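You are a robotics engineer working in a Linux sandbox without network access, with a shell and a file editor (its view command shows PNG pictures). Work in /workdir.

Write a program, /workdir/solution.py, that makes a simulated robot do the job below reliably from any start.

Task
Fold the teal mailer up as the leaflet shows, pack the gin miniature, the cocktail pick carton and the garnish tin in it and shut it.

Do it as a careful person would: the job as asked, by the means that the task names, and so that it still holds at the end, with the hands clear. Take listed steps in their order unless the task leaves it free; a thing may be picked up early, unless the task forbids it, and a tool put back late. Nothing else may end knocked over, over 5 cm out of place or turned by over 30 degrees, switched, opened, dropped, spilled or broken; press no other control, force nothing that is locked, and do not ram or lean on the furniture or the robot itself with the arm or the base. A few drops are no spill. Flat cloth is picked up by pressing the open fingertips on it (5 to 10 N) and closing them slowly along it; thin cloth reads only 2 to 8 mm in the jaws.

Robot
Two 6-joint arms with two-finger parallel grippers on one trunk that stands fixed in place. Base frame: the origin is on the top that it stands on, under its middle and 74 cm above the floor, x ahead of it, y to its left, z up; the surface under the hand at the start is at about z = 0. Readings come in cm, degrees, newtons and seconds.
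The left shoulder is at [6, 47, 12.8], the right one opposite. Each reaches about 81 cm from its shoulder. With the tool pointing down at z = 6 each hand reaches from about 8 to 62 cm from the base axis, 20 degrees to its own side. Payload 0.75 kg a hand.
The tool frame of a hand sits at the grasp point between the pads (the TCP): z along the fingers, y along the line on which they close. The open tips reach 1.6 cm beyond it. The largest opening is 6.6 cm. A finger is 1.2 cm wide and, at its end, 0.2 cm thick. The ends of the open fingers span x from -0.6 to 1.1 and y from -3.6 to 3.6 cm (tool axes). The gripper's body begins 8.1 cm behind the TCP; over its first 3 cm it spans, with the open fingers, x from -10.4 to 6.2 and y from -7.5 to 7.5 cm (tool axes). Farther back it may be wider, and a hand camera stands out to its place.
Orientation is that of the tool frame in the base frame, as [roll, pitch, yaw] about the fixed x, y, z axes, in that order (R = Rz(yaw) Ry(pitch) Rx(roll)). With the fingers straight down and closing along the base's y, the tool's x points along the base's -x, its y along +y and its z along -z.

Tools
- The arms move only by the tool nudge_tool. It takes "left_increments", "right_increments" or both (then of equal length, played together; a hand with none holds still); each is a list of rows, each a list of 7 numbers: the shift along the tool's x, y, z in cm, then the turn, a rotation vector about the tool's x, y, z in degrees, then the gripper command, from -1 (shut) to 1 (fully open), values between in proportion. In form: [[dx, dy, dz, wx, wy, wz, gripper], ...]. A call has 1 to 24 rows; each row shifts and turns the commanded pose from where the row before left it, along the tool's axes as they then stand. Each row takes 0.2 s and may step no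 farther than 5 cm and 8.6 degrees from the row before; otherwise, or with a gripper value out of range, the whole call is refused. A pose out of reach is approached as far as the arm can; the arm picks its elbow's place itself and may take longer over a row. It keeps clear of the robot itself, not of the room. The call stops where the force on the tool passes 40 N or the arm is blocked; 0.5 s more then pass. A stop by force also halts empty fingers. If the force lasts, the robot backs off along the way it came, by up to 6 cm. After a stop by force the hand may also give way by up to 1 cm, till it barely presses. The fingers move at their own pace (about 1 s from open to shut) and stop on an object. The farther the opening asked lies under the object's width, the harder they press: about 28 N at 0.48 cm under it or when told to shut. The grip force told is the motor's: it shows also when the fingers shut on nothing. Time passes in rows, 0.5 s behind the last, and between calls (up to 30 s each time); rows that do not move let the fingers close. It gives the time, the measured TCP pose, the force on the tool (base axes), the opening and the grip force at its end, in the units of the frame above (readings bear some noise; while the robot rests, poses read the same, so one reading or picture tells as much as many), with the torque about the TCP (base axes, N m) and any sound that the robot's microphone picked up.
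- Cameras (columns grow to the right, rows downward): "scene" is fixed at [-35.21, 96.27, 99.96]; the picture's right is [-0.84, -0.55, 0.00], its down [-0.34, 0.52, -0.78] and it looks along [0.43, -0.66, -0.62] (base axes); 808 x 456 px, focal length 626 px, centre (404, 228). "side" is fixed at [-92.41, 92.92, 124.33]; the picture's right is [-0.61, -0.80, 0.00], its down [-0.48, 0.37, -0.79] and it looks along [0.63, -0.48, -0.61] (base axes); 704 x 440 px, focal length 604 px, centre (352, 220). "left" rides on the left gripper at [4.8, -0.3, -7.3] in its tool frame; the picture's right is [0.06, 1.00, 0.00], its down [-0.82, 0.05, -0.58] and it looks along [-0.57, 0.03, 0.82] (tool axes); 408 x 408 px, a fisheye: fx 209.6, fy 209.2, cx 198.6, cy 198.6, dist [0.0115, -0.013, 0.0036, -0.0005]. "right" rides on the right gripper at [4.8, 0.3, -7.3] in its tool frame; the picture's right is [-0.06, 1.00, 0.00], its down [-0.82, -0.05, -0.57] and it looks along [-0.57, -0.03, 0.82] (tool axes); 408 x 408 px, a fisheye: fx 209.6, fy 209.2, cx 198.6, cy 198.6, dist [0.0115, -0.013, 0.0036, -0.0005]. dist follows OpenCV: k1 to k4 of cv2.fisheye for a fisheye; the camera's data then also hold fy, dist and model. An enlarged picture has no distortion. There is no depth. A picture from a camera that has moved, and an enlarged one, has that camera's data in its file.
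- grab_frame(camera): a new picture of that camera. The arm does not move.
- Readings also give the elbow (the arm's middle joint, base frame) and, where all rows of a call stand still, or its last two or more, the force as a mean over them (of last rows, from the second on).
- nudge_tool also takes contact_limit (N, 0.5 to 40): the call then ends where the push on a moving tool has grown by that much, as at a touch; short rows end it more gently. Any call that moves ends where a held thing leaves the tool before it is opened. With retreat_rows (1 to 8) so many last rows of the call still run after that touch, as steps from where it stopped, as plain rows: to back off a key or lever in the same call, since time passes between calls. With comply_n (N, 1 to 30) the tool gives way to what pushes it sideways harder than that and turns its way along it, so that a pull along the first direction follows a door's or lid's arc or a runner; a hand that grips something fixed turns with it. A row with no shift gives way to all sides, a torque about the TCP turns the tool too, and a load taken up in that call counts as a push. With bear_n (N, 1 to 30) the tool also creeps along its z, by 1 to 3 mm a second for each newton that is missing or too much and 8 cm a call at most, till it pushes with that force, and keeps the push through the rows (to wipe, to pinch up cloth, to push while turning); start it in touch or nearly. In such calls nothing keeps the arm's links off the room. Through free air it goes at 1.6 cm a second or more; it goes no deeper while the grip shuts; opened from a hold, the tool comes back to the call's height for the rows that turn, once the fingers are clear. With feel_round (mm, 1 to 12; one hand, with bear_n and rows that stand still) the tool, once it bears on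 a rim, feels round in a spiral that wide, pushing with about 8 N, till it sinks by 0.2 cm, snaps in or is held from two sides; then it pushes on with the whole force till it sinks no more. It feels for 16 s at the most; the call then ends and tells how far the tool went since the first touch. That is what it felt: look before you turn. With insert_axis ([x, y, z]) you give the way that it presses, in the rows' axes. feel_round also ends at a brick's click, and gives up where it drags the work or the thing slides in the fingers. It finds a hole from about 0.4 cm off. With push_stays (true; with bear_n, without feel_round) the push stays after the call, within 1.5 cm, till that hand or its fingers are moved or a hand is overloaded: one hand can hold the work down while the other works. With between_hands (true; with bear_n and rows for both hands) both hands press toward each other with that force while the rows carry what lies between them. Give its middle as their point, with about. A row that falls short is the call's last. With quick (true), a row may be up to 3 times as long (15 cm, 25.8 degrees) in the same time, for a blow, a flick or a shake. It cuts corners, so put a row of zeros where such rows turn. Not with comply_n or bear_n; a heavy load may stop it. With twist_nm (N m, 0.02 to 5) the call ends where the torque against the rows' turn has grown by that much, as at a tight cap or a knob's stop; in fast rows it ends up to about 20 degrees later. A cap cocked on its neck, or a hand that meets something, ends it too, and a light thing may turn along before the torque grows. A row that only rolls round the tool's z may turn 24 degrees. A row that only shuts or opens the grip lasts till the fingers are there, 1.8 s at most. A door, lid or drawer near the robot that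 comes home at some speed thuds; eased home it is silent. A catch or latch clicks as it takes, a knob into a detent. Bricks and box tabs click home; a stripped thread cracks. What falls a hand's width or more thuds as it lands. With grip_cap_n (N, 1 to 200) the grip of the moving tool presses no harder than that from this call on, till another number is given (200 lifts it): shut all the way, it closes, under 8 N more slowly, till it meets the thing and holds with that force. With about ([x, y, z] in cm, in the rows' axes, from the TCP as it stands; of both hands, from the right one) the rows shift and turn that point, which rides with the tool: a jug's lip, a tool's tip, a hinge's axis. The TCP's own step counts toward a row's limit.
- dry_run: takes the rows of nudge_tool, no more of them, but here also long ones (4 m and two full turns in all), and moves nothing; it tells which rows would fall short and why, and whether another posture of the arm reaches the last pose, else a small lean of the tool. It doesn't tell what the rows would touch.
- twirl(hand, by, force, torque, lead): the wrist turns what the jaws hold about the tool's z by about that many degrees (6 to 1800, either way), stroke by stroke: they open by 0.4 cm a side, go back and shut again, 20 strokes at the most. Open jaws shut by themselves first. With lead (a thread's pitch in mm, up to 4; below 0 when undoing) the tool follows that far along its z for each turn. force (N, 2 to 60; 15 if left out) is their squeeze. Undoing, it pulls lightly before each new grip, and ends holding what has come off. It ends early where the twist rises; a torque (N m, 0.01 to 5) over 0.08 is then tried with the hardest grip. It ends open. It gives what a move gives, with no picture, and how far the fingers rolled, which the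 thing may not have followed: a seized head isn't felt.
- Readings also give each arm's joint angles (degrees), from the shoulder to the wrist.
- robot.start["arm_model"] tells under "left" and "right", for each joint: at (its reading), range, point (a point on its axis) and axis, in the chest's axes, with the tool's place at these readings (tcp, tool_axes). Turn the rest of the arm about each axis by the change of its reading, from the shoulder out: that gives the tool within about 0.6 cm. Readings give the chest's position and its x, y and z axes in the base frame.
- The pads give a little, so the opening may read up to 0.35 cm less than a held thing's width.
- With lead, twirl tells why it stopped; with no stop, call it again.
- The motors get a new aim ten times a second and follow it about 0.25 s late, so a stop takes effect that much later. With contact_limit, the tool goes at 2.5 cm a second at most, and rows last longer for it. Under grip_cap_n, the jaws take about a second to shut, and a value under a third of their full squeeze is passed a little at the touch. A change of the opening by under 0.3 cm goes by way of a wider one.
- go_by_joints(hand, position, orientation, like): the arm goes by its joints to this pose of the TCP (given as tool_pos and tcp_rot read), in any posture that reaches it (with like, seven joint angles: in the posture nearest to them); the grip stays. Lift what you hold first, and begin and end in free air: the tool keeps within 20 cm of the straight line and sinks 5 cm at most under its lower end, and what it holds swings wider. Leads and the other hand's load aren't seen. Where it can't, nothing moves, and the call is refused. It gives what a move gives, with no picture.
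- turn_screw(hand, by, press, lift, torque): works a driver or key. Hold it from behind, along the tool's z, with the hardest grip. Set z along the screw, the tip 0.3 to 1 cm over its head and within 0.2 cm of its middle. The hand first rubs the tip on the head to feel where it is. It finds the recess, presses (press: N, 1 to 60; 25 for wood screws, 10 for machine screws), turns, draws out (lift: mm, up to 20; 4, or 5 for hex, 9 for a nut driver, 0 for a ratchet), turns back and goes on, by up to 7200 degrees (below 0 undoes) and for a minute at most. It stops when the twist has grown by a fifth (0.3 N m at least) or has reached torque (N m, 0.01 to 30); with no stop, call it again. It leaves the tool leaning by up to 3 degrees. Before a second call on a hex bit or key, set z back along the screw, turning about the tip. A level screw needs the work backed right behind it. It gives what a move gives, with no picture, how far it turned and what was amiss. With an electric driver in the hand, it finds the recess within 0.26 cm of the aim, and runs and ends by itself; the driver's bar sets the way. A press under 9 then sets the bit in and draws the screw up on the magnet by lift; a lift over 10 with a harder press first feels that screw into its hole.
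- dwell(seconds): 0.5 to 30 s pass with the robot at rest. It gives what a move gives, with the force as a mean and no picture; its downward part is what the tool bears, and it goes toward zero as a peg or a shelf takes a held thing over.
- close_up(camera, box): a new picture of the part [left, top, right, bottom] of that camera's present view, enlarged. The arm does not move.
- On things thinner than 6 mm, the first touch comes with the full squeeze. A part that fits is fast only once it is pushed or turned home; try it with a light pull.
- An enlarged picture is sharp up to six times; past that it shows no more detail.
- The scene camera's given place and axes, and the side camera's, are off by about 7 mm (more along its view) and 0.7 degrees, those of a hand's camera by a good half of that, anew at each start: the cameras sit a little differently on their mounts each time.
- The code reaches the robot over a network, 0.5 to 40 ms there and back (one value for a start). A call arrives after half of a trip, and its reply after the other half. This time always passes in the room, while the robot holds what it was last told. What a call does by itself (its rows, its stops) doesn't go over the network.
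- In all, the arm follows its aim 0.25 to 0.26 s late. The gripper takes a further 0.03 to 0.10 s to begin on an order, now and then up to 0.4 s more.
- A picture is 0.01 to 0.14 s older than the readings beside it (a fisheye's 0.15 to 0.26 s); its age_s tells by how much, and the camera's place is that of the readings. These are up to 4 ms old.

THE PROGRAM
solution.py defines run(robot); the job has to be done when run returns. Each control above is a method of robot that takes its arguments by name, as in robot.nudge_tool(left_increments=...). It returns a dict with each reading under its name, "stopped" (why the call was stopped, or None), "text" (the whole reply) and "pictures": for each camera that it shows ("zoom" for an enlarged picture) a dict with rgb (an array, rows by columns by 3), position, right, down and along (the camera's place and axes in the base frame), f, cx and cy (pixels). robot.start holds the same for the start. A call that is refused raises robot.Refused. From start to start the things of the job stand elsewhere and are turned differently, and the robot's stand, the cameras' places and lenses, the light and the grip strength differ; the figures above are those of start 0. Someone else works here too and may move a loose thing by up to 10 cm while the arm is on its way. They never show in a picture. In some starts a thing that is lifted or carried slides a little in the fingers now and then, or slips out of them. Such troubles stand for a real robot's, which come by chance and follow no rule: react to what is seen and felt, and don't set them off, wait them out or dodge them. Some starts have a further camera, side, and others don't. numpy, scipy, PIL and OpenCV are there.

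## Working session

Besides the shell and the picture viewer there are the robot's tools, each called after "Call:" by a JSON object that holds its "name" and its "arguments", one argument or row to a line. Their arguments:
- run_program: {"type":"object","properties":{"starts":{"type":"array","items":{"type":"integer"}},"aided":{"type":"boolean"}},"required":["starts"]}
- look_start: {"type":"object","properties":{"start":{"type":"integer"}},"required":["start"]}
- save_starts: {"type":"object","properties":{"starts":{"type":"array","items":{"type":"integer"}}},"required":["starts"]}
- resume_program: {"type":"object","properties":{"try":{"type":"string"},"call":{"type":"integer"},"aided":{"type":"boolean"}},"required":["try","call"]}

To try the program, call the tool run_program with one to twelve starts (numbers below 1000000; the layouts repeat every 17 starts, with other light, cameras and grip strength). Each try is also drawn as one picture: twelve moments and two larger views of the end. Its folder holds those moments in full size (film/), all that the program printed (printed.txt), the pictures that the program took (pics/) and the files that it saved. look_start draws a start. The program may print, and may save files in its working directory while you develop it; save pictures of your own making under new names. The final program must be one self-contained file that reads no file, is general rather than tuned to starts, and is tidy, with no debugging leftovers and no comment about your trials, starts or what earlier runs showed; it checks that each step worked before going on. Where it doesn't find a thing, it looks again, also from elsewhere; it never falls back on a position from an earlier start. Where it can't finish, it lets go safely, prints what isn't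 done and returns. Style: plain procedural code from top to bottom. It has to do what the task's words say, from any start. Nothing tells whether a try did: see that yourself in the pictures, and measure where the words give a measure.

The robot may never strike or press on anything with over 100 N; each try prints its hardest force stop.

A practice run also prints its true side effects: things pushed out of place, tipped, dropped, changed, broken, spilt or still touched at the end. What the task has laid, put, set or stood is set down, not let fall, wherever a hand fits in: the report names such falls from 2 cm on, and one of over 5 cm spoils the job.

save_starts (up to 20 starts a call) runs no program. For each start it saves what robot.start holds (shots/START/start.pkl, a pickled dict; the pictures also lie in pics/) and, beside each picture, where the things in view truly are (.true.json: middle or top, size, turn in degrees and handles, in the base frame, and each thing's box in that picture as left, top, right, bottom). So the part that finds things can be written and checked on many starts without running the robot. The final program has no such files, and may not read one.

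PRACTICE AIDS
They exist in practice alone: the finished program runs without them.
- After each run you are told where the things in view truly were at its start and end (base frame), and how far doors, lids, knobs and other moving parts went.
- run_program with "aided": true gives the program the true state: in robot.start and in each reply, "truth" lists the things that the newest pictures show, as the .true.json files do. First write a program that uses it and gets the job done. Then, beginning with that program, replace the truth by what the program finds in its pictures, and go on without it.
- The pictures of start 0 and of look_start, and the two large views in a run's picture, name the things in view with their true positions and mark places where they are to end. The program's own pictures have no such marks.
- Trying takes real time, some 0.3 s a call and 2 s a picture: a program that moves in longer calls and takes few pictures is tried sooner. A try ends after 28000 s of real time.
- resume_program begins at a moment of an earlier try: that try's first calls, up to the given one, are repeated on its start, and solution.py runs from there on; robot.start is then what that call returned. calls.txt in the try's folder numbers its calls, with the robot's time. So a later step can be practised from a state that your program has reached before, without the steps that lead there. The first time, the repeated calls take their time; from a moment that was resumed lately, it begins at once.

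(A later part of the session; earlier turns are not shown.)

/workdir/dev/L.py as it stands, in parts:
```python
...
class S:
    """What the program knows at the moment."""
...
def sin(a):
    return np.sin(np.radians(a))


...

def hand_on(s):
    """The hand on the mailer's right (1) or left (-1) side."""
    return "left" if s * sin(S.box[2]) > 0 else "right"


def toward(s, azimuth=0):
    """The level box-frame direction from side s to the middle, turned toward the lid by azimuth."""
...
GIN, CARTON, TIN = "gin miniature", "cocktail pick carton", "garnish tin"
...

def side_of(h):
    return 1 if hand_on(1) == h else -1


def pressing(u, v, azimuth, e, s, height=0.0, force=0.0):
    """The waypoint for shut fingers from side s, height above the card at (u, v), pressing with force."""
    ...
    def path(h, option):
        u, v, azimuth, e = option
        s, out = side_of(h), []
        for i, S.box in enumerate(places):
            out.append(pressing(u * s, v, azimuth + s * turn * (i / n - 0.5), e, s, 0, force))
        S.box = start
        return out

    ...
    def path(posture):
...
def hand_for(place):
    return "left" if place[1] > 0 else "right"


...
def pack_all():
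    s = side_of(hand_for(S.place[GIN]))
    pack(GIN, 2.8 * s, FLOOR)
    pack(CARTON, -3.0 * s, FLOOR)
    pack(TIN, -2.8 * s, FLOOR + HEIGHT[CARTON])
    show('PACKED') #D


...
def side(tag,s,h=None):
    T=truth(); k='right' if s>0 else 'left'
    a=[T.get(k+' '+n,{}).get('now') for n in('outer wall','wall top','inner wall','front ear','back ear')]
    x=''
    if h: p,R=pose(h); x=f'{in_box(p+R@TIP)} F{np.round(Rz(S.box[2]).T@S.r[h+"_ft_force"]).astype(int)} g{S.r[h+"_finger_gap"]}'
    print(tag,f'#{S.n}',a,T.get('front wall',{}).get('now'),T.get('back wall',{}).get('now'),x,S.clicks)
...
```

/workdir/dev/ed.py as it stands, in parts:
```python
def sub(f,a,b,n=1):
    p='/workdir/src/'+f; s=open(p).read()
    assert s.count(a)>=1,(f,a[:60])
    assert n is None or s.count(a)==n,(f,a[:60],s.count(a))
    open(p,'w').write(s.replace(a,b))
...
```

```bash
cd /workdir; cat src/b_cam.py src/d_things.py
```

```text
# ---------------------------------------------------------------- cameras

def camera_pose(c):
    u, _, v = np.linalg.svd(np.stack([c["right"], c["down"], c["along"]], 1))
    return np.array(c["position"], float), u @ v


def project(c, at, P):
    """Pixels of points for the camera c standing at the pose at."""
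    d = (np.asarray(P, float) - at[0]) @ at[1]
    x, y, z = d[..., 0], d[..., 1], d[..., 2]
    if "dist" in c:
        r = np.hypot(x, y) + 1e-9
        t, k = np.arctan2(r, z), c["dist"]
        s = t * (1 + k[0] * t ** 2 + k[1] * t ** 4 + k[2] * t ** 6 + k[3] * t ** 8) / r
    else:
        s = 1 / np.maximum(z, 1e-3)
    return np.stack([c["cx"] + c["f"] * x * s, c["cy"] + c.get("fy", c["f"]) * y * s], -1)


def rays(c, at, px):
    px = np.asarray(px, float)
    x, y = (px[..., 0] - c["cx"]) / c["f"], (px[..., 1] - c["cy"]) / c.get("fy", c["f"])
    if "dist" not in c:
        return np.stack([x, y, np.ones_like(x)], -1) @ at[1].T
    r = np.hypot(x, y) + 1e-9
    t, k = r, c["dist"]
    for _ in range(6):
        t = r / (1 + k[0] * t ** 2 + k[1] * t ** 4 + k[2] * t ** 6 + k[3] * t ** 8)
    return np.stack([x / r * np.sin(t), y / r * np.sin(t), np.cos(t)], -1) @ at[1].T


def sample(image, px):
    return ndi.map_coordinates(image, [px[..., 1] - 0.5, px[..., 0] - 0.5], order=1, cval=0)


def hand_camera(h, q, offset=None, mount=None):
    offset = S.offset[h] if offset is None else offset
    mount = S.mount[h] if mount is None else mount
    p, R = fk(h, q + offset)
    return p + R @ mount[0], R @ mount[1]


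def snap(camera):
    """A new picture, with the camera's corrected pose under "at"."""
    c = dict(call("grab_frame", camera=camera)["pictures"][camera])
    if camera in HANDS:
        c["hand"], c["q"] = camera, read_joints(camera)
        c["at"] = hand_camera(camera, c["q"])
    else:
        c["at"] = S.fixed.get(camera, camera_pose(c))
    return c


# ---------------------------------------------------------------- the mailer
# Mailer frame: origin under the middle of the floor panel, u to the right, v toward the lid, z up.
# Panels are given as they lie in the flat blank; s = 1 is the right side, s = -1 the left.

HALF_CARD = 0.08
LID_PARTS = ("lid", "tuck", ("wing", 1), ("wing", -1))


def mirrored(half):
    return half + [(-u, v) for u, v in half[::-1]]


def both(name, angle):
    return {(name, 1): angle, (name, -1): angle}


def make_panels():
    """Name: (parent, a point on the crease, the crease's axis, outline)."""
    panels = {
        "floor": (None, (0, 0), X, mirrored([(8.55, -5.35), (8.55, 5.35)])),
        "front": ("floor", (0, -5.35), -X,
                  mirrored([(0.2, -9.65), (0.75, -9.95), (1.07, -10.7), (8.33, -10.7), (8.33, -5.35)])),
        "back": ("floor", (0, 5.35), X, mirrored([(8.33, 5.35), (8.33, 10.74)])),
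        "lid": ("back", (0, 10.74), X, mirrored([(7.76, 10.74), (7.76, 21.2)])),
        "tuck": ("lid", (0, 21.2), X, mirrored([(7.3, 21.2), (7.3, 23.9), (7.2, 24.6), (6.7, 25.4), (5.9, 25.9),
                                                (5.1, 26.07)]))}
    ear = np.array([(8.33, 5.55), (12.87, 5.55), (13.27, 5.97), (13.27, 9), (10.75, 10.4), (8.33, 10.52)])
    wing = np.array([(7.7, 10.97), (8.3, 11.05), (9, 11.35), (10, 12.1), (11, 13.25), (11.7, 14.3), (12.3, 15.35),
                     (12.3, 19.1), (7.7, 20.7)])
    for s in (1, -1):
        for name, parent, crease, outline in (
                ("front ear", "front", 8.33, ear * [1, -1]), ("back ear", "back", 8.33, ear),
                ("wing", "lid", 7.7, wing),
                ("outer", "floor", 8.58, [(8.58, -5.42), (13.98, -5.42), (13.98, 5.42), (8.58, 5.42)]),
                ("top", ("outer", s), 13.98, [(13.98, -5.15), (14.46, -5.12), (14.46, 5.12), (13.98, 5.15)]),
                ("inner", ("top", s), 14.46, [(14.46, -5.12), (19.67, -4.82), (19.67, 4.82), (14.46, 5.12)])):
            panels[name, s] = (parent, (s * crease, 0), -s * Y, np.array(outline) * [s, 1])
    return panels


def edge_samples(polygon, step=0.4):
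    """Points along a polygon's sides, with the outward normals."""
    polygon = np.asarray(polygon, float)
    turn = np.sign(cv2.contourArea(polygon.astype(np.float32), oriented=True))
    P, N = [], []
    for a, b in zip(polygon, np.roll(polygon, -1, 0)):
        length = np.linalg.norm(b - a)
        n, t = int(np.ceil(length / step)), (b - a) / length
        P += [[*(a + (b - a) * (i + 0.5) / n), HALF_CARD] for i in range(n)]
        N += [[turn * t[1], -turn * t[0], 0]] * n
    return np.array(P), np.array(N)


PANELS = make_panels()
EDGES = {name: edge_samples(panel[3]) for name, panel in PANELS.items()}
SURFACES = {name: np.concatenate([P.mean(0) + (P[::3] - P.mean(0)) * k for k in (1, 0.7, 0.4, 0.1)])
            for name, (P, _) in EDGES.items()}


def frames(angles, box=(0, 0, 0)):
    """For each panel, the rotation and shift that take it from the flat blank to its folded place."""
    out = {None: (Rz(box[2]), A(box[0], box[1], 0))}
    for name, (parent, point, axis, _) in PANELS.items():
        (R, t), turn, point = out[parent], rv(axis * angles.get(name, 0)), A(*point, HALF_CARD)
        out[name] = (R @ turn, t + R @ (point - turn @ point))
    return out


def on_panel(name, u, v, lift=0.0, angles=None):
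    """Box-frame place of a point of a panel, lift above its inner face."""
    R, t = frames(S.angle if angles is None else angles)[name]
    return R @ A(u, v, HALF_CARD + lift) + t


def silhouette(c, at, F):
    mask = np.zeros(c["rgb"].shape[:2], np.uint8)
    for name in PANELS:
        P = EDGES[name][0] @ F[name][0].T + F[name][1]
        ahead = unit_rows(P - at[0]) @ at[1][:, 2] > 0.1
        if ahead.sum() > 2:
            cv2.fillPoly(mask, [np.round(8 * (project(c, at, P[ahead]) - 0.5)).astype(np.int32)], 1, shift=3)
    return cv2.morphologyEx(mask, cv2.MORPH_CLOSE, np.ones((3, 3), np.uint8)).astype(np.float32)


def unit_rows(P):
    return P / (np.linalg.norm(P, axis=-1, keepdims=True) + 1e-9)


def teal_score(c):
    """Above zero on the teal card, below zero on the wood, about zero on what is black or grey."""
    if "teal" not in c:
        rgb = c["rgb"].astype(np.float32)
        c["teal"] = rgb[..., 1] - rgb[..., 0]
    return c["teal"]


def find_edges(c, px, m, reach):
    """Where the card's edge against the wood lies near each pixel px, searched along its outward normal m."""
    s = np.arange(-reach - 2, reach + 2.01, 0.5)
    v = sample(teal_score(c), px[:, None] + s[None, :, None] * m[:, None])
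    fits = (v[:, :-8] > 14) & (v[:, 8:] < -8)
    drop = np.where(fits, (v[:, 3:-5] - v[:, 5:-3]) * (1 - 0.3 * np.abs(s[4:-4]) / reach), -1)
    k, i = drop.argmax(1), np.arange(len(px))
    w = v[i[:, None], k[:, None] + np.arange(9)]
    inside = np.clip((w - w[:, -1:]) / (w[:, :1] - w[:, -1:] + 1e-9), 0, 1)
    return drop[i, k] > 0, px + (s[k] + (inside.sum(1) - 0.5) * 0.5)[:, None] * m


def card_edges(c, at, F, reach):
    """For each panel on the mailer's outline: its edge points, the pixels found for them, and their normals."""
    mask, found = silhouette(c, at, F), {}
    for name, (P, N) in EDGES.items():
        R, t = F[name]
        P = P + Z * HALF_CARD * np.sign((at[0] - R @ P[0] - t) @ R[:, 2])
        W = P @ R.T + t
        px = project(c, at, W)
        along = project(c, at, W + 0.05 * np.cross(N, Z) @ R.T) - px
        m = unit_rows(along[:, ::-1] * [1, -1])
        m *= np.sign((m * (project(c, at, W + 0.05 * N @ R.T) - px)).sum(1))[:, None]
        outer = (sample(mask, px + 3.5 * m) < 0.3) & (sample(mask, px - 3 * m) > 0.7)
        if outer.any():
            good, seen = find_edges(c, px[outer], m[outer], reach)
            if good.any():
                found[name] = P[outer][good], seen[good], m[outer][good]
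    return found


def edge_errors(c, at, F, found):
    if not found:
        return np.zeros(0)
    W = np.concatenate([P @ F[name][0].T + F[name][1] for name, (P, _, _) in found.items()])
    px, m = (np.concatenate([f[i] for f in found.values()]) for i in (1, 2))
    return ((project(c, at, W) - px) * m).sum(1)


def align_camera(c, box, first=24):
    """The camera pose from which the flat blank at box looks as in the picture, and the edges found."""
    at, F = c["at"], frames({}, box)
    for reach in [r for r in (24, 18, 12, 8, 5) if r <= first] + [3, 3, 1.5]:
        found = card_edges(c, at, F, reach)
        if len(edge_errors(c, at, F, found)) < 30:
            return None

        def moved(x):
            return at[0] + x[:3], rv(x[3:]) @ at[1]

        at = moved(least_squares(lambda x: np.r_[edge_errors(c, moved(x), F, found), x[:3] * reach ** 2 / 300],
                                 np.zeros(6), loss="cauchy", f_scale=max(0.5, reach / 6)).x)
    if np.mean(np.abs(edge_errors(c, at, F, card_edges(c, at, F, 4))) < 0.9) < 0.7:
        return None
    return at, found


def fit_mailer(views, box, angle, first=12, shift=1.0, bend=5.0):
    """The place and the bent creases' angles that fit the mailer's outline in the pictures, and how many
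    edge points then agree."""
    bent = [name for name in angle if angle[name] and (not S.tray or name in LID_PARTS)]
    spread = np.r_[shift, shift, 4 * shift, [bend] * len(bent)]

    def unpack(x):
        x = x * spread
        return box + x[:3], {**angle, **{name: angle[name] + d for name, d in zip(bent, x[3:])}}

    def errors(x):
        F = frames(*unpack(x)[::-1])
        return np.concatenate([edge_errors(c, c["at"], F, f) for c, f in zip(views, found)])

    x = np.zeros(len(spread))
    for reach in [r for r in (24, 18, 12, 8, 5) if r <= first] + [3, 3]:
        found = [card_edges(c, c["at"], frames(*unpack(x)[::-1]), reach) for c in views]
        scale = max(0.7, reach / 5)
        for _ in range(4):
            e = errors(x)
            J = np.stack([errors(x + d) - e for d in 1e-3 * np.eye(len(x))], 1) / 1e-3
            w = 0.3 / (scale ** 2 + e ** 2)
            x = x - np.linalg.solve(J.T @ (J * w[:, None]) + np.eye(len(x)), J.T @ (w * e) + x)
    return (*unpack(x), int((np.abs(errors(x)) < 1.2).sum()))


def backdrop(c):
    """1 well inside the teal card, -1 well inside the table or the floor, 0 where a picture does not tell."""
    if "backdrop" not in c:
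        card, ground = (cv2.erode(np.uint8(mask), np.ones((3, 3), np.uint8)) for mask in (colours(c)["teal"], teal_score(c) < -8))
        c["backdrop"] = np.float32(card) - np.float32(ground)
    return c["backdrop"]


def covered(c, box, angle):
    """The areas (square cm) of card and of ground that the mailer's outline takes in, in one picture."""
    seen = silhouette(c, c["at"], frames(angle, box)) * backdrop(c)
    return A((seen > 0).sum(), (seen < 0).sum()) * (np.linalg.norm(c["at"][0] - A(*box[:2], 3)) / c["f"]) ** 2


def search_mailer(views, within):
    """The place, within so many cm and three times as many degrees of the last one, where the mailer's shape lies best on teal."""
    F = frames(S.angle)
    P = np.concatenate([SURFACES[name] @ F[name][0].T + F[name][1] for name in PANELS])[::5]
    places = np.stack(np.meshgrid(*[np.linspace(-within, within, 27)] * 2, 0), -1).reshape(-1, 1, 3) + A(*S.box[:2], 0)
    best = (-99, S.box)
    for yaw in S.box[2] + np.linspace(-3 * within, 3 * within, 17):
        W = places + P @ Rz(yaw).T
        score = sum(sample(cv2.blur(backdrop(c), (5, 5)), project(c, c["at"], W)).mean(1) for c in views)
        if score.max() > best[0]:
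            best = (score.max(), A(*places[score.argmax(), 0, :2], yaw))
    return best[1]


def locate(*cameras, learn=(), **options):
    """Look at the mailer and bring its place, and the angles of the creases in learn, up to date."""
    views = [snap(camera) for camera in cameras]
    box, angle, agree = fit_mailer(views, S.box, S.angle, **options)
    if agree < 25:
        box, angle = S.box, S.angle
    card, ground = sum(covered(c, box, angle) for c in views)
    if agree < 25 or ground > 0.06 * card:
        more = views + [snap(camera) for camera in S.fixed if camera not in cameras]
        for within in (13, 28):
            rough = search_mailer(more, within)
            found = fit_mailer(views, rough, S.angle, first=18, shift=2)
            if found[2] < 25:
                found = fit_mailer(more, rough, S.angle, first=8, shift=2)
            before, after = (sum(covered(c, *fit[:2]) for c in more) @ (1, -2) for fit in ((box, angle), found))
            if after > before + 0.08 * abs(after):
                print('  search', agree, round(card), round(ground), round(before), round(after), found[0], found[2]) #D
                box, angle = found[:2]
            if max(before, after) > 0:
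                break
        else:
            raise GiveUp("the mailer is not to be seen")
    S.box = box
    S.angle.update({name: angle[name] for name in learn if name in angle})
    return views


def look(h, **options):
    """Let the hand come to rest, and locate the mailer with its camera."""
    play({h: [S.aim[h]]})
    return locate(h, **options)[0]


def shape_seen(views, shapes):
    """Which of the shapes (changed crease angles) the pictures show. The first stands unless another fits clearly better."""
    scores = np.zeros(len(shapes))
    for c in views:
        box = fit_mailer([c], S.box, S.angle, first=8)[0]
        scores += [covered(c, box, {**S.angle, **shape}) @ (1, -1) for shape in shapes]
    print('  shapes', np.round(scores - scores[0]).astype(int)[1:]) #D
    scores[0] += 5
    return shapes[scores.argmax()]


# ---------------------------------------------------------------- self-calibration

TIP_CORNERS = np.array([[0.87, -3.3, 1.6], [-0.16, -3.3, 1.6], [0.87, 3.32, 1.6], [-0.16, 3.32, 1.6]])


def fingertip_corners(views):
    """Pixels of the four corners of the open fingertips, from several pictures of one hand camera."""
    image = np.percentile([c["rgb"].max(2) for c in views], 80, axis=0)
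    corners = []
    for s, x0, x1 in ((-1, 70, 190), (1, 205, 325)):
        w = ndi.zoom(image[120:225, x0:x1], 4, order=1, grid_mode=True, mode="nearest")
        dark, bright = np.percentile(w, [8, 70])
        mask = ndi.binary_fill_holes(w < dark + 0.58 * (bright - dark)).astype(np.uint8)
        P = (max(cv2.findContours(mask, cv2.RETR_EXTERNAL, cv2.CHAIN_APPROX_NONE)[0], key=len)[:, 0] + 0.5) / 4
        P = P + [x0, 120]
        a, b = P[np.argmax(P @ [-0.6 * s, -1])], P[np.argmax(P @ [-s, 0.03])]
        from_a, from_b = np.linalg.norm(P - a, axis=1), np.linalg.norm(P - b, axis=1)
        lines = []
        for part in ((from_a > 3) & (from_a < 22) & ((P[:, 0] - a[0]) * s > 2),
                     (P[:, 1] > a[1] + 2.5) & (P[:, 1] < b[1] - 2.5) & (np.abs(P[:, 0] - b[0]) < 6),
                     (P[:, 1] > b[1] + 3) & (from_b < 22) & (np.abs(P[:, 0] - b[0]) < 12)):
            if part.sum() < 12:
                return None
            middle = P[part].mean(0)
            normal = np.linalg.svd(P[part] - middle)[2][1]
            lines.append((normal, normal @ middle))
        for i in (0, 1):
            corners.append(np.linalg.lstsq(np.array([lines[i][0], lines[i + 1][0]]),
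                                           A(lines[i][1], lines[i + 1][1]), rcond=None)[0])
    return np.array(corners)


def calibrate(views):
    """Fit the joints' offsets, the hand cameras' mounts and the blank's place to pictures of the flat blank."""
    tips = {h: fingertip_corners([c for c in views if c["hand"] == h]) for h in HANDS}

    def unpack(x):
        offset = {h: x[12 * i:12 * i + 6] for i, h in enumerate(HANDS)}
        mount = {h: (S.given_mount[h][0] + x[12 * i + 6:12 * i + 9], rv(x[12 * i + 9:12 * i + 12]) @ S.given_mount[h][1])
                 for i, h in enumerate(HANDS)}
        return offset, mount, S.box + x[24:]

    def errors(x):
        offset, mount, box = unpack(x)
        F = frames({}, box)
        out = [edge_errors(c, hand_camera(c["hand"], c["q"], offset[c["hand"]], mount[c["hand"]]), F, c["found"])
               for c in views]
        for h in HANDS:
            if tips[h] is not None:
                lens = next(c for c in views if c["hand"] == h)
                out.append(4 * (project(lens, mount[h], TIP_CORNERS) - tips[h]).ravel())
        return np.concatenate(out)

    spread = np.r_[np.tile([0.7, 0.7, 0.7, 3, 3, 3, 0.5, 0.5, 0.5, 0.3, 0.3, 0.3], 2), 5, 5, 10]
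    x = least_squares(lambda x: np.r_[errors(x), x / spread], np.zeros(27), loss="soft_l1", f_scale=3).x
    x = least_squares(lambda x: np.r_[errors(x), x / spread], x, loss="cauchy", f_scale=1).x
    error = np.median(np.abs(errors(x)))
    S.offset, S.mount, S.box = unpack(x)
    return error


# ---------------------------------------------------------------- finding the things to pack
# A thing's place is (x, y, heading of its long axis); the bottle's heading is toward its cap.

GIN, CARTON, TIN = "gin miniature", "cocktail pick carton", "garnish tin"
WIDTH = {GIN: 4.6, CARTON: 4.0, TIN: 5.4}
HEIGHT = {GIN: 2.0, CARTON: 1.7, TIN: 1.8}
OUTLINE = {GIN: np.array([(-4.55, 2.1), (-4.55, -2.1), (-4.3, -2.3), (1.3, -2.3), (2.2, -1.7), (2.7, -0.7), (2.7, 0.7),
                          (2.2, 1.7), (1.3, 2.3), (-4.3, 2.3)]),
           CARTON: np.array([(-4.5, 2.0), (-4.5, -2.0), (4.5, -2.0), (4.5, 2.0)]),
           TIN: np.array([(2.7 * cos(a), 2.7 * sin(a)) for a in range(0, 360, 15)])}
HEADINGS = {GIN: range(0, 360, 12), CARTON: range(0, 180, 12), TIN: (0,)}


def thing_points(name, place):
    """Points round a thing's upper edge."""
    return edge_samples(OUTLINE[name], 2)[0] @ Rz(place[2]).T + A(*place[:2], HEIGHT[name])


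def colours(c):
    """A picture's pixels sorted by colour; the wood of the table tells the colour of the light."""
    if "colours" not in c:
        hue, saturation, value = cv2.cvtColor(c["rgb"].astype(np.float32) / 255, cv2.COLOR_RGB2HSV).transpose(2, 0, 1)
        hue = np.where(hue > 300, hue - 360, hue)
        vivid = (saturation > 0.25) & (saturation * value > 0.06)
        wood = vivid & (hue > 18) & (hue < 42) & (value > 0.3)
        h, s, v = (np.median(k[wood]) for k in (hue, saturation, value)) if wood.sum() > 1500 else (30, 0.45, 0.7)
        yellow = (hue > h + 7) | (hue > h - 4) & (saturation > s + 0.27)
        c["colours"] = {GIN: vivid & (hue > 75) & (hue < 160), CARTON: vivid & (hue > -30) & (hue < 14),
                        TIN: vivid & yellow & (hue < 115) & (saturation > 0.3), "vivid": vivid & (hue < 205),
                        "white": (saturation < 0.62 * s) & (value > 0.5 * v) & ((hue > h + 4) | (saturation < 0.12)),
                        "wood": vivid & (np.abs(hue - h) < 9) & (saturation > 0.6 * s) & (value > 0.55 * v),
                        "teal": vivid & (hue > 160) & (hue < 205)}
    return c["colours"]


def likeness(c, name):
    """1 where a picture has the thing's colour, a little less on white (labels, glare), -1 on other colours."""
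    kind = colours(c)
    return np.where(kind[name], 1, np.where(kind["white"], 0.7, -1.0 * kind["vivid"])).astype(np.float32)


def thing_mask(c, at, name, R, t):
    """The pixels that a thing with the pose R, t covers."""
    P = edge_samples(OUTLINE[name], 0.8)[0]
    P = np.r_[P, np.c_[OUTLINE[name], OUTLINE[name][:, 0]]] * [1, 1, 0]
    px = project(c, at, np.r_[P + 0.1 * Z, P + Z * (HEIGHT[name] - 0.1)] @ R.T + t)
    mask = np.zeros(c["rgb"].shape[:2], np.uint8)
    cv2.fillConvexPoly(mask, cv2.convexHull(np.round(8 * (px - 0.5)).astype(np.int32)), 1, shift=3)
    return mask


def fit_thing(c, at, name, placed, steps):
    """The numbers x for which the thing at placed(x) covers its colour best, and how well it then fits (up to 1)."""
    like = likeness(c, name)
    soft = cv2.GaussianBlur(like, (0, 0), 1.5)

    def gain(x):
        return cv2.mean(soft, mask := thing_mask(c, at, name, *placed(x)))[0] * cv2.countNonZero(mask)

    x = np.zeros(len(steps))
    best = gain(x)
    for scale in (1, 0.5, 0.25, 0.12, 0.06):
        for _ in range(8):
            score, y = max(((gain(x + d), x + d) for d in np.r_[np.diag(steps), -np.diag(steps)] * scale if d.any()),
                           key=lambda trial: trial[0])
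            if score <= best:
                break
            best, x = score, y
    mask = thing_mask(c, at, name, *placed(x))
    if cv2.countNonZero(mask) < 100:
        return x, 0.0
    n = 2 * int(np.sqrt(mask.sum()) / 6) + 5
    ring = cv2.dilate(mask, np.ones((n, n), np.uint8)) > cv2.dilate(mask, np.ones((3, 3), np.uint8))
    core, kind = cv2.erode(mask, np.ones((3, 3), np.uint8)) > 0, colours(c)
    share = min(kind[name][core].mean(), kind["white"][core].mean()) if name == GIN else kind[name][core].mean() + 0.1
    return x, (like[core].mean() - max(0, like[ring].mean() + 0.4)) * min(1, 6 * share)


def spot_thing(c, name, centre=(20, 0), within=66, z=0.0):
    """How well (up to 1), and where, a thing that rests at the height z fits a picture best."""
    top, own, white = (from_above(c, np.float32(image), centre, within + 7, z + 0.6 * HEIGHT[name]).astype(np.float32)
                       for image in (likeness(c, name), colours(c)[name], colours(c)["white"]))
    n, trials = int(7 / GRID), []
    own, white = (cv2.blur(image, (11, 11))[n:-n, n:-n] for image in (own, white))
    bonus = 2 * np.minimum(np.minimum(own, white if name == GIN else 1), 0.25)
    for heading in HEADINGS[name]:
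        shape = np.zeros((2 * n + 1, 2 * n + 1), np.uint8)
        corners = (OUTLINE[name] @ Rz(heading)[:2, :2].T / GRID + n)[:, ::-1]
        cv2.fillPoly(shape, [np.round(8 * corners).astype(np.int32)], 1, shift=3)
        ring = cv2.dilate(shape, np.ones((9, 9), np.uint8)) - cv2.dilate(shape, np.ones((3, 3), np.uint8))
        match = cv2.matchTemplate(top, np.float32(shape / shape.sum() - 0.5 * ring / ring.sum()), cv2.TM_CCORR)
        _, score, _, (j, i) = cv2.minMaxLoc(match + bonus)
        trials.append((score, A(centre[0] - within + i * GRID, centre[1] - within + j * GRID, heading)))
    place = max(trials, key=lambda trial: trial[0])[1]
    best = (-9, place)
    for start in [place, place + [0, 0, 180]][:1 + (name == GIN)]:
        x, quality = fit_thing(c, c["at"], name, lambda x: (Rz(start[2] + x[2]), A(*(start + x)[:2], z)),
                               A(0.8, 0.8, 8 * (name != TIN)))
        best = max(best, (quality, start + x), key=lambda trial: trial[0])
    return best
```

View /workdir/start0/pics/000_scene.png

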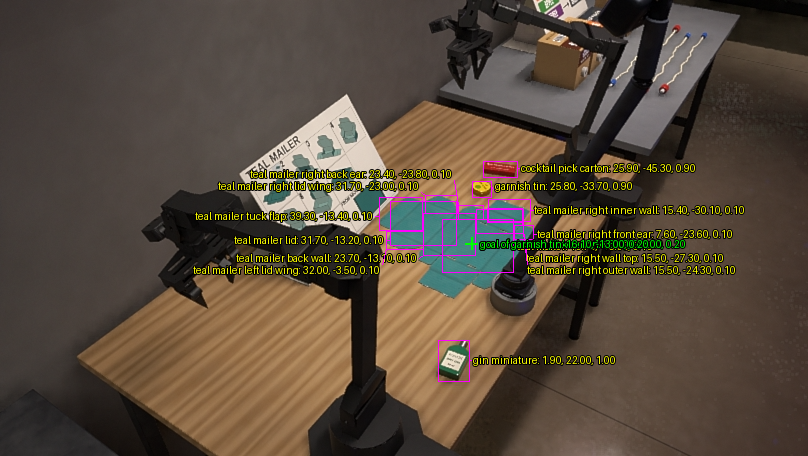

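```bash
cd /workdir; cat src/g_lid.py; cat src/dbg.py; cat dev/mock.py; ls shots/1/pics
```

```text
# ---------------------------------------------------------------- shutting the lid

def on_lid(h, u, n, gap, finger=0, v=17.0, lean=28, panel="lid"):
    """The waypoint for fingers that come from the side astride the lid, u from its middle and n off its inner face.
    Finger 1 is the one on the inner side."""
    s = side_of(h)
    R, t = frames(S.angle)[panel]
    return tip_at(R @ A(s * u, v, HALF_CARD + n) + t, R @ tool(A(-s * cos(lean), -sin(lean), 0), s * Z), gap, finger * s)


def lead(h, where, **angles):
    """Bring the named creases to new angles, the hand following where()."""
    path, start = [], dict(S.angle)
    for k in np.linspace(0, 1, 16)[1:]:
        S.angle.update({name: start.get(name, 0) + k * (a - start.get(name, 0)) for name, a in angles.items()})
        path.append(where())
    play({h: path})


def before_wing(h):
    return on_lid(h, 15.5, -2.6 if S.angle["wing", side_of(h)] < 30 else 2.3, OPEN, 1)


def fold_wing(h):
    """Sweep the wing round with one finger and pinch it toward the lid, so that it springs back to square."""
    def at(a, gap=OPEN, r=3.3):
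        return on_lid(h, 7.7 + r * cos(a) + 0.3 * sin(a), r * sin(a) - 0.3 * cos(a), gap, 1)

    start = -30 if S.angle["wing", side_of(h)] < 30 else 60
    play({h: route(S.aim[h], [before_wing(h), at(start - 15)]) + [at(a) for a in range(start, 131, 10)]})
    play({h: [at(132, 5), at(135, 3.6), at(140, 2.8), at(150, 2.1)] + [on_lid(h, 4.7, 0.5, 1.3)] * 3})
    show('pinched') #D
    call("dwell", seconds=4)
    play({h: [at(a, gap) for a, gap in ((150, 2.3), (138, 3.2), (125, 4), (110, 4.5), (95, 4.5), (80, 4.5))]
          + [on_lid(h, u, 3.3, 4.5, 1) for u in (11, 14)]})
    S.angle["wing", side_of(h)] = 93


def lid_grip(h):
    """Waypoints before and on the lid: over the flat wing, or past the folded wing onto the corner."""
    if S.angle["wing", side_of(h)] < 30:
        return on_lid(h, 15, 0, 5), on_lid(h, 6, 0, 5)
    return on_lid(h, 12, 0, 2.4, v=24.6), on_lid(h, 5, 0, 2.4, v=20.4)


def take_lid(h):
    go(h, *lid_grip(h), step=2)
    grip(h, 0)
    if not pinches_card(h):
        raise GiveUp("the lid was missed")


def leave_lid(h):
    grip(h, lid_grip(h)[0][2])
    go(h, lid_grip(h)[0])


def fold_wings(first):
    """Each hand in turn holds the lid while the other folds a wing."""
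    todo = [h for h in (first, other(first)) if S.angle["wing", side_of(h)] < 80]
    g = other(todo[0])
    fetch_back(g)
    travel(g, lid_grip(g)[0], 1)
    take_lid(g)
    lead(g, lambda: shifted(lid_grip(g)[1], 0, 0), lid=-5)
    travel(todo[0], before_wing(todo[0]), 1)
    for h in todo:
        fold_wing(h)
        show('wing',[h]) #D
        if h != todo[-1]:
            take_lid(h)
            leave_lid(g)
            g = h
    go(h, shifted(S.aim[h], A(0, 6 * SIDE[h], 6)))
    leave_lid(g)


def bend_tuck(a):
    """Roll the tuck flap over so far that it springs back to a little short of square and will press on the front wall."""
    def on_tuck(gap=0.0, out=0.0):
        return on_lid(a, 1.9 + out * cos(55), 0, gap, v=23.9 + out * sin(55), lean=55, panel="tuck")

    hold_wall(other(a))
    travel(a, on_tuck(5, 5.5))
    look(a, learn=LID_PARTS[:2])
    go(a, on_tuck(5, 5.5), on_tuck(5))
    settle(a, tries=1)
    grip(a, 0)
    if not pinches_card(a):
        raise GiveUp("the tuck flap was missed")
    lead(a, on_tuck, lid=-31, tuck=117)
    show('rolled',[a]) #D
    call("dwell", seconds=5)
    lead(a, on_tuck, lid=22, tuck=70)
    show('forward',[a]) #D
    lead(a, on_tuck, lid=2)
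    grip(a, 3)
    go(a, on_tuck(3, 5.5))
    release_wall()


def astride_tuck(h, lid, tuck, r=3.0, off=0.0, off_lid=0.0):
    """The waypoint for one fingertip outside the tuck flap, r from its crease, and the other outside the lid."""
    s, angles = side_of(h), {**S.angle, "lid": lid, "tuck": tuck}
    front = on_panel("tuck", 0, 21.2 + r, -0.25 - off, angles)
    rear = on_panel("lid", 0, 18.2, -0.35 - off_lid, angles)
    y = unit(rear - front)
    R = tool(-s * X * cos(56) - np.cross(X, y) * sin(56), -s * y)
    return tip_at(rear, R, min(OPEN, np.linalg.norm(rear - front)), -s)


def close_lid(b):
    """Hand b stands behind the back wall while the other leads the tuck flap down inside the front wall."""
    a, s = other(b), side_of(b)

    def behind(posture, back=0.0):
        R = lean(toward(s, posture[0]), *posture[1:])
        return tip_at(A(0, 6.1, 3.7) - back * unit(R[:, 2] - 0.5 * Y), R, 0)

    for h in HANDS:
        if S.angle["wing", side_of(h)] < 85:
            hold_wall(other(h))
            inspect(h, learn=LID_PARTS[:2])
            travel(h, before_wing(h), 1)
            fold_wing(h)
            show('wing',[h]) #D
            go(h, shifted(S.aim[h], A(0, 6 * SIDE[h], 6)))
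            park(h)
    fetch_back(b)
    park(b)
    lid, tuck = S.angle["lid"], S.angle["tuck"]
    travel(a, shifted(astride_tuck(a, lid + 15, tuck, 3, 1.5), Rz(S.box[2]) @ A(0, 4, 3)))
    look(a, learn=LID_PARTS[:2])
    lid, tuck = S.angle["lid"], S.angle["tuck"]
    go(a, shifted(astride_tuck(a, lid + 15, tuck, 3, 1.5), Rz(S.box[2]) @ A(0, 3, 1.3)),
       *[astride_tuck(a, k, tuck, 3, 0.7) for k in (25, 40)], step=1)
    S.angle["lid"], S.box = 37, A(*at_box(0, -0.6, 0)[:2], S.box[2])
    look(a, learn=LID_PARTS[:2])
    show('leaning',[a]) #D
    posture, flip = choose(b, lambda o: [behind(o, 5), behind(o)],
                           [(az, e, sx) for az in (-30, -40) for e in (35, 42) for sx in (s, -s)])
    travel(b, behind(posture, 5), flip)
    go(b, behind(posture), step=0.7)
    look(a, learn=LID_PARTS[:2])
    show('stop',[b]) #D
    for k in ((42, tuck, 3.5), (44, 85, 3.5), (46, 100, 3.5), (50, 114, 3.4)):
        go(a, astride_tuck(a, *k), step=1)
        show(str(np.round(k[:2]))) #D
    play({a: [S.aim[a]]})
    c = snap(a)
    free, jammed = (fit_mailer([c], A(*at_box(0, v, 0)[:2], S.box[2]), {**S.angle, **shape}, first=18, shift=1.5)
                    for v, shape in ((0, {"lid": 50, "tuck": 110}), (-2.2, {"lid": 30, "tuck": 125})))
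    print('  half', free[2], jammed[2]) #D
    if jammed[2] > max(30, 1.5 * free[2]):
        go(a, astride_tuck(a, 42, tuck, 3.5, 0.5), astride_tuck(a, 30, tuck, 3, 1.5), step=1)
        S.box = jammed[0]
        S.angle.update({**both("wing", 80), "lid": 15})
        raise GiveUp("a wing of the lid catches on the side wall")
    for k in ((58, 113, 3.3), (64, 112, 3.2), (71, 109, 2.8), (77, 104, 2.0), (82, 99, 1.4), (87, 60, 2.5, 1), (94.5, 45, 2.5, 1)):
        go(a, astride_tuck(a, *k), step=1)
        show(str(np.round(k[:2]))) #D
    bear_down(a, 8)
    show('pressed',[a]) #D
    call("dwell", seconds=3)
    go(b, behind(posture, 5))
    let_go(a)
    S.angle.update(lid=95, tuck=85)
    park(a)


# ---------------- dev helpers
import pickle, time, builtins
def print(*a):
    if globals().get('MOCK'): builtins.print(*a)
    else: builtins.print(*a,file=(f:=open('log.txt','a'))); f.close()
np.set_printoptions(precision=2, suppress=True, linewidth=200)
SHORT={'front wall':'F','back wall':'B','lid':'L','tuck flap':'T'}
for _a in('left','right'):
    for _b,_c in(('front ear','fe'),('back ear','be'),('outer wall','o'),('wall top','t'),('inner wall','i'),('lid wing','w')): SHORT[_a+' '+_b]=_a[0]+_c
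_call=call
STATES={}; SEEN=set()
def state(): return pickle.dumps({k:v for k,v in vars(S).items() if not k.startswith('__') and k not in('robot','r','views')})
LOG=[]
def call(name,**k):
    if getattr(S,'n',0): LOG.append((S.n,{h:(ik(h,*S.sent[h],read_joints(h)),read_joints(h),A(*S.r[h+'_ft_force'],*S.r[h+'_moment'])) for h in HANDS}))
    STATES[getattr(S,'n',0)]=state()
    r=_call(name,**k); S.n=getattr(S,'n',0)+1
    if r.get('stopped'): print('  STOP',S.n,r['stopped'][11:85])
    x=[l for l in r.get('text','').split('\n') if l.strip() and not l.startswith(('clock','left_','right_','stops so far','chest ','left joints','right joints')) and l!=r.get('stopped')]
    if x and name not in('grab_frame','close_up') and not (len(x)==1 and x[0] in SEEN): print('  ',S.n,' / '.join(x)[:420])
    SEEN.update(l for l in x if 'heard' not in l)
    return r
def truth(): return {t['name'].replace('teal mailer ',''):t for t in S.r.get('truth',[]) or []}
def tbox():
    t=truth()['teal mailer']; return A(*t['centre'][:2],t['yaw'])
def angles(all=False):
    T=truth()
    s=' '.join(f'{SHORT[n]}={T[n]["now"]:.0f}' for n in SHORT if n in T and (all or abs(T[n]['now'])>0.6) and (not getattr(S,'tray',0) or SHORT[n] in('B','L','T','lw','rw')))
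    m=T.get('teal mailer')
    return s+(f' M{m["centre"]}y{m["yaw"]:.0f}t{m["tilt"]}' if m else '')
def show(tag,hs=()):
    s=f'{tag} #{S.n} t={S.r["clock"]:.0f}'
    for h in hs:
        p,R=pose(h); s+=f' |{h[0]} {in_box(p+R@TIP)} e{Rz(S.box[2]).T@(p-S.aim[h][0])} F{np.round(Rz(S.box[2]).T@S.r[h+"_ft_force"]).astype(int)} g{S.r[h+"_finger_gap"]:.1f}'
    print(s,angles())
def zoom(cam,P,half):
    c=S.lens[cam]; x,y=project(c,camera_pose(c),P); s=c['f']*half/np.linalg.norm(P-c['position'])
    hh,w=c['shape'][:2]
    return call('close_up',camera=cam,box=[max(0,int(x-s)),max(0,int(y-s)),min(w,int(x+s)),min(hh,int(y+s))])
def dump():
    STATES[S.n]=state(); pickle.dump(STATES,open('states.pkl','wb')); pickle.dump(LOG,open('log.pkl','wb'))
def dev_begin(robot):
    begin(robot); S.n=0
    S.lens={k:{**{a:b for a,b in c.items() if a!='rgb'},'shape':c['rgb'].shape} for k,c in robot.start['pictures'].items()}
def dev_resume(robot,blob):
    import base64,zlib
    for k,v in pickle.loads(zlib.decompress(base64.b64decode(blob))).items(): setattr(S,k,v)
    S.robot=robot; S.r=dict(robot.start); S.clicks=0
    if not hasattr(S,'tray'): S.tray=False; S.place={}
def run(robot):
    try:
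        if BLOB: dev_resume(robot,BLOB)
        else: dev_begin(robot)
        main()
    except Exception:
        import traceback,sys; print(traceback.format_exc()[-700:]); builtins.print(repr(sys.exc_info()[1])[:100],[f.name for f in traceback.extract_tb(sys.exc_info()[2])][2:])
    dump()
def tipshow(tag,h,finger=0):
    p,R=pose(h); M=Rz(S.box[2]).T; a=S.aim[h]
    print(tag,f'#{S.n}',in_box(p+R@(TIP+Y*finger*S.r[h+"_finger_gap"]/2)),'e',M@(p-a[0]),'F',np.round(M@S.r[h+"_ft_force"]).astype(int),angles().split(' M')[0])

def expect(**k):
    if globals().get('MOCK'): return
    T={SHORT[n]:t['now'] for n,t in truth().items() if n in SHORT}
    for n,(a,b) in k.items():
        if n in T and not a<=T[n]<=b: raise GiveUp(f'expect {n}={T[n]}')
_choose=choose
def parts(h,q,gap,card):
    P,r=balls(h,q,gap); Q,s=balls(other(h),read_joints(other(h))+S.offset[other(h)],S.aim[other(h)][2])
    D=cdist(P,Q)-r[:,None]-s; C=cdist(P[8:],card).min(1)-r[8:]
    return f'post {(np.linalg.norm(P[:,:2],axis=1)-r).min()-POST_RADIUS-1:.1f} arm {D.min()-1:.1f}{tuple(map(int,np.unravel_index(D.argmin(),D.shape)))} table {(P[8:,2]-r[8:]).min():.1f} card {C.min():.1f}({C.argmin()+8})'
def choose(h,make,options,flips=(0,),enough=15,card=None):
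    try: return _choose(h,make,options,flips,enough,card)
    except GiveUp:
        cp=card_points() if card is None else card
        for o in options[:4]:
            for f in flips:
                ws=make(o); i=int(np.argmin([ease(h,[w],f,cp) for w in ws])); q=ik(h,*ws[i][:2],flip=f)
                print('why',o,f,i,None if q is None else (q.round().tolist(),parts(h,q,ws[i][2],cp)))
        raise

DATA=[]
def keep(c,tag):
    DATA.append((tag,{k:v for k,v in c.items() if k not in('teal','found')},truth(),{h:pose(h) for h in HANDS},S.box.copy(),dict(S.angle))); pickle.dump(DATA,open('data.pkl','wb'))

_snap=snap
def snap(camera):
    import inspect as I
    c=_snap(camera)
    if not globals().get('MOCK'):
        DATA.append((f'{S.n} {camera} '+'<'.join(f.function for f in I.stack(0)[1:6] if f.function not in('<listcomp>','<genexpr>','locate','look','main','run')),dict(c),truth(),{h:pose(h) for h in HANDS},getattr(S,'box',np.zeros(3)).copy(),dict(S.angle)))
    return c
_dump=dump
def dump(): _dump(); pickle.dump(DATA,open('data.pkl','wb'))

def side(tag,s,h=None):
    T=truth(); k='right' if s>0 else 'left'
    a=[T.get(k+' '+n,{}).get('now') for n in('outer wall','wall top','inner wall','front ear','back ear')]
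    x=''
    if h: p,R=pose(h); x=f'{in_box(p+R@TIP)} F{np.round(Rz(S.box[2]).T@S.r[h+"_ft_force"]).astype(int)} g{S.r[h+"_finger_gap"]}'
    print(tag,f'#{S.n}',a,T.get('front wall',{}).get('now'),T.get('back wall',{}).get('now'),x,S.clicks)
def why():
    import traceback,sys; print('  FAILED',S.n,sys.exc_info()[1],[f'{f.name}:{f.lineno}' for f in traceback.extract_tb(sys.exc_info()[2])][1:5],angles())

_travel=travel
def travel(h,w,flip=0):
    try: return _travel(h,w,flip)
    except GiveUp as e:
        if 'clear way' in str(e):
            now=int(read_joints(h)[4]<0); cp=card_points()
            a,b=ik(h,*S.aim[h][:2],flip=now),ik(h,*w[:2],flip=flip)
            for q in joint_line(h,a,b)[::3]+[b]: print('  way',q.round(),round(room(h,q,w[2],cp,True),1),round(np.linalg.norm(chain(h,q)[0][4]-shoulder(h)),1),parts(h,q,w[2],cp))
        raise
#!/usr/bin/env python3
"""kinematic-only check of solution.py: reach, joint limits, row limits"""
import sys,pickle,json,glob,runpy,os,numpy as np
from scipy.spatial.transform import Rotation as Rot
G=runpy.run_path('/workdir/solution.py'); G=G['run'].__globals__
st=int(sys.argv[1]); s=pickle.load(open(f'/workdir/shots/{st}/start.pkl','rb'))
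T={}
for f in glob.glob(f'/workdir/shots/{st}/pics/*.true.json'):
    for t in json.load(open(f))['things']: T[t['name']]=t
s['truth']=list(T.values())
class Mock:
    class Refused(Exception): pass
    def __init__(m):
        m.start=s; m.t=0; m.n=0; m.p={}; m.q={}; m.g={h:1 for h in G['HANDS']}; m.worst={}
        sent=None
        if G.get('BLOB'):
            import base64,zlib; d=pickle.loads(zlib.decompress(base64.b64decode(G['BLOB']))); sent=d['sent']; m.n=d['n']
        for h in G['HANDS']:
            m.p[h]=sent[h] if sent else (np.array(s[h+'_tool_pos']),Rot.from_euler('xyz',s[h+'_tcp_rot'],degrees=True).as_matrix()); m.q[h]=G['ik'](h,*m.p[h])
        m.start={**s,**m.reply(),'pictures':s['pictures']}
    def reply(m):
        r={'stopped':None,'text':'','clock':m.t,'truth':s['truth'],'pictures':{}}
        for h in m.p:
            q=m.q[h];k=-G['SIDE'][h]
            r.update({h+'_tool_pos':list(m.p[h][0]),h+'_tcp_rot':list(Rot.from_matrix(m.p[h][1]).as_euler('xyz',degrees=True)),h+'_joint angles':[k*q[0],q[1],0,q[2],k*q[3],q[4],k*q[5]],h+'_ft_force':[0,0,0],h+'_moment':[0,0,0],h+'_finger_gap':3.3*(m.g[h]+1),h+'_grasp_force':0})
        return r
    def nudge_tool(m,**k):
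        m.n+=1; n=0; bad={}
        for h in m.p:
            rows=k.get(h+'_increments') or []; n=max(n,len(rows)); assert len(rows)<=24
            for r in rows:
                assert np.linalg.norm(r[:3])<=5 and np.linalg.norm(r[3:6])<=8.6 and abs(r[6])<=1,r
                p,R=m.p[h]; m.p[h]=(p+R@r[:3],R@G['rv'](np.array(r[3:6]))); q=G['ik'](h,*m.p[h],m.q[h]); m.g[h]=r[6]
                if q is None: bad[h]='REACH'; continue
                if G['margin'](q)<3 or abs(q[4])<10 or np.abs(q-m.q[h]).max()>25: bad[h]=('LIMIT/SING',q.round())
                m.q[h]=q
        if bad: print('   !!',m.n,bad)
        m.t+=.5+.2*n; return m.reply()
    def go_by_joints(m,hand,position,orientation,like):
        m.n+=1; m.t+=3; h=hand; k=-G['SIDE'][h]; m.p[h]=(np.array(position),Rot.from_euler('xyz',orientation,degrees=True).as_matrix())
        m.q[h]=G['ik'](h,*m.p[h],np.array([k*like[0],like[1],like[3],k*like[4],like[5],k*like[6]]))
        if G['margin'](m.q[h])<3: print('   !! jump',m.n,m.q[h].round())
        return m.reply()
    def dwell(m,seconds): m.n+=1; m.t+=seconds; return m.reply()
    def grab_frame(m,camera): m.n+=1; r=m.reply(); r['pictures']={camera:s['pictures'][camera]}; return r
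    def close_up(m,camera,box): m.n+=1; return {'stopped':None,'text':'','pictures':{'zoom':s['pictures']['scene']}}
G['calibrate']=lambda v:0; G['align_camera']=lambda *a,**k:None; G['MOCK']=True; G['study_blank']=lambda c:True
G['match_blank']=lambda *a:(1,np.array([*T['teal mailer']['centre'][:2],T['teal mailer']['yaw']],float))
G['fit_mailer']=lambda v,box,angle,**k:(box,angle,99)
if os.path.exists('/workdir/dev/mock_extra.py'): exec(open('/workdir/dev/mock_extra.py').read())
if len(sys.argv)<3: G['show']=lambda *a,**k:None
os.makedirs('/tmp/mock',exist_ok=True); os.chdir('/tmp/mock'); m=Mock(); G['run'](m); print('mock ok t=',round(m.t),'calls',m.n)
000_left.json
000_left.png
000_left.true.json
000_right.json
000_right.png
000_right.true.json
000_scene.json
000_scene.png
000_scene.true.json
000_side.json
000_side.png
000_side.true.json
```

```bash
cd /workdir; cp -r src src_bak4; cat dev/ed.py; cat dev/mockall.sh; cat dev/sum.sh
cat > /tmp/e1.py <<'EOF'
import sys,re,glob; sys.path.insert(0,'/workdir/dev')
from ed import *
for f in glob.glob('/workdir/src/*.py'):
    s=open(f).read()
    s=s.replace('''def side_of(h):
    return 1 if hand_on(1) == h else -1


''','').replace('''def hand_on(s):
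    """The hand on the mailer's right (1) or left (-1) side."""
    return "left" if s * sin(S.box[2]) > 0 else "right"


''','')
    s=s.replace('side_of(hand_for(S.place[GIN]))','SIDE[hand_for(S.place[GIN])]')
    s=re.sub(r'side_of\((\w+)\)',r'SIDE[\1]',s)
    open(f,'w').write(s)
EOF
python3 /tmp/e1.py; grep -n "side_of\|hand_on" src/*.py dev/mock*.py
```

```text
def sub(f,a,b,n=1):
    p='/workdir/src/'+f; s=open(p).read()
    assert s.count(a)>=1,(f,a[:60])
    assert n is None or s.count(a)==n,(f,a[:60],s.count(a))
    open(p,'w').write(s.replace(a,b))
def between(f,a,b,new):
    p='/workdir/src/'+f; s=open(p).read(); i=s.index(a); j=s.index(b,i+1) if b else len(s)
    open(p,'w').write(s[:i]+new+s[j:])
#!/bin/bash
cd /workdir; for s in "$@"; do echo $s; done | xargs -P2 -I{} sh -c 'OMP_NUM_THREADS=1 python3 dev/mock.py {} > /tmp/mock_{}.txt 2>&1'
for s in "$@"; do echo "== $s: $(grep -v '^ *\^\|^    [a-zA-Z]\|^Traceback' /tmp/mock_$s.txt | sed 's/File "[^"]*", //' | cut -c1-210 | tail -${N:-9})"; done
#!/bin/bash
# sum.sh run-prefix : failures and failed checks
for d in /workdir/runs/$1*; do echo "== $(basename $d): $(grep -c STEP $d/log.txt) steps; $(tail -1 $d/log.txt | cut -c1-100)"; grep -E "FAILED|check \{|search|missed|blocked|meet" $d/log.txt | sed -E 's/\{[^}]*\}/{..}/' | cut -c1-${W:-170} | head -${N:-10}; done
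```

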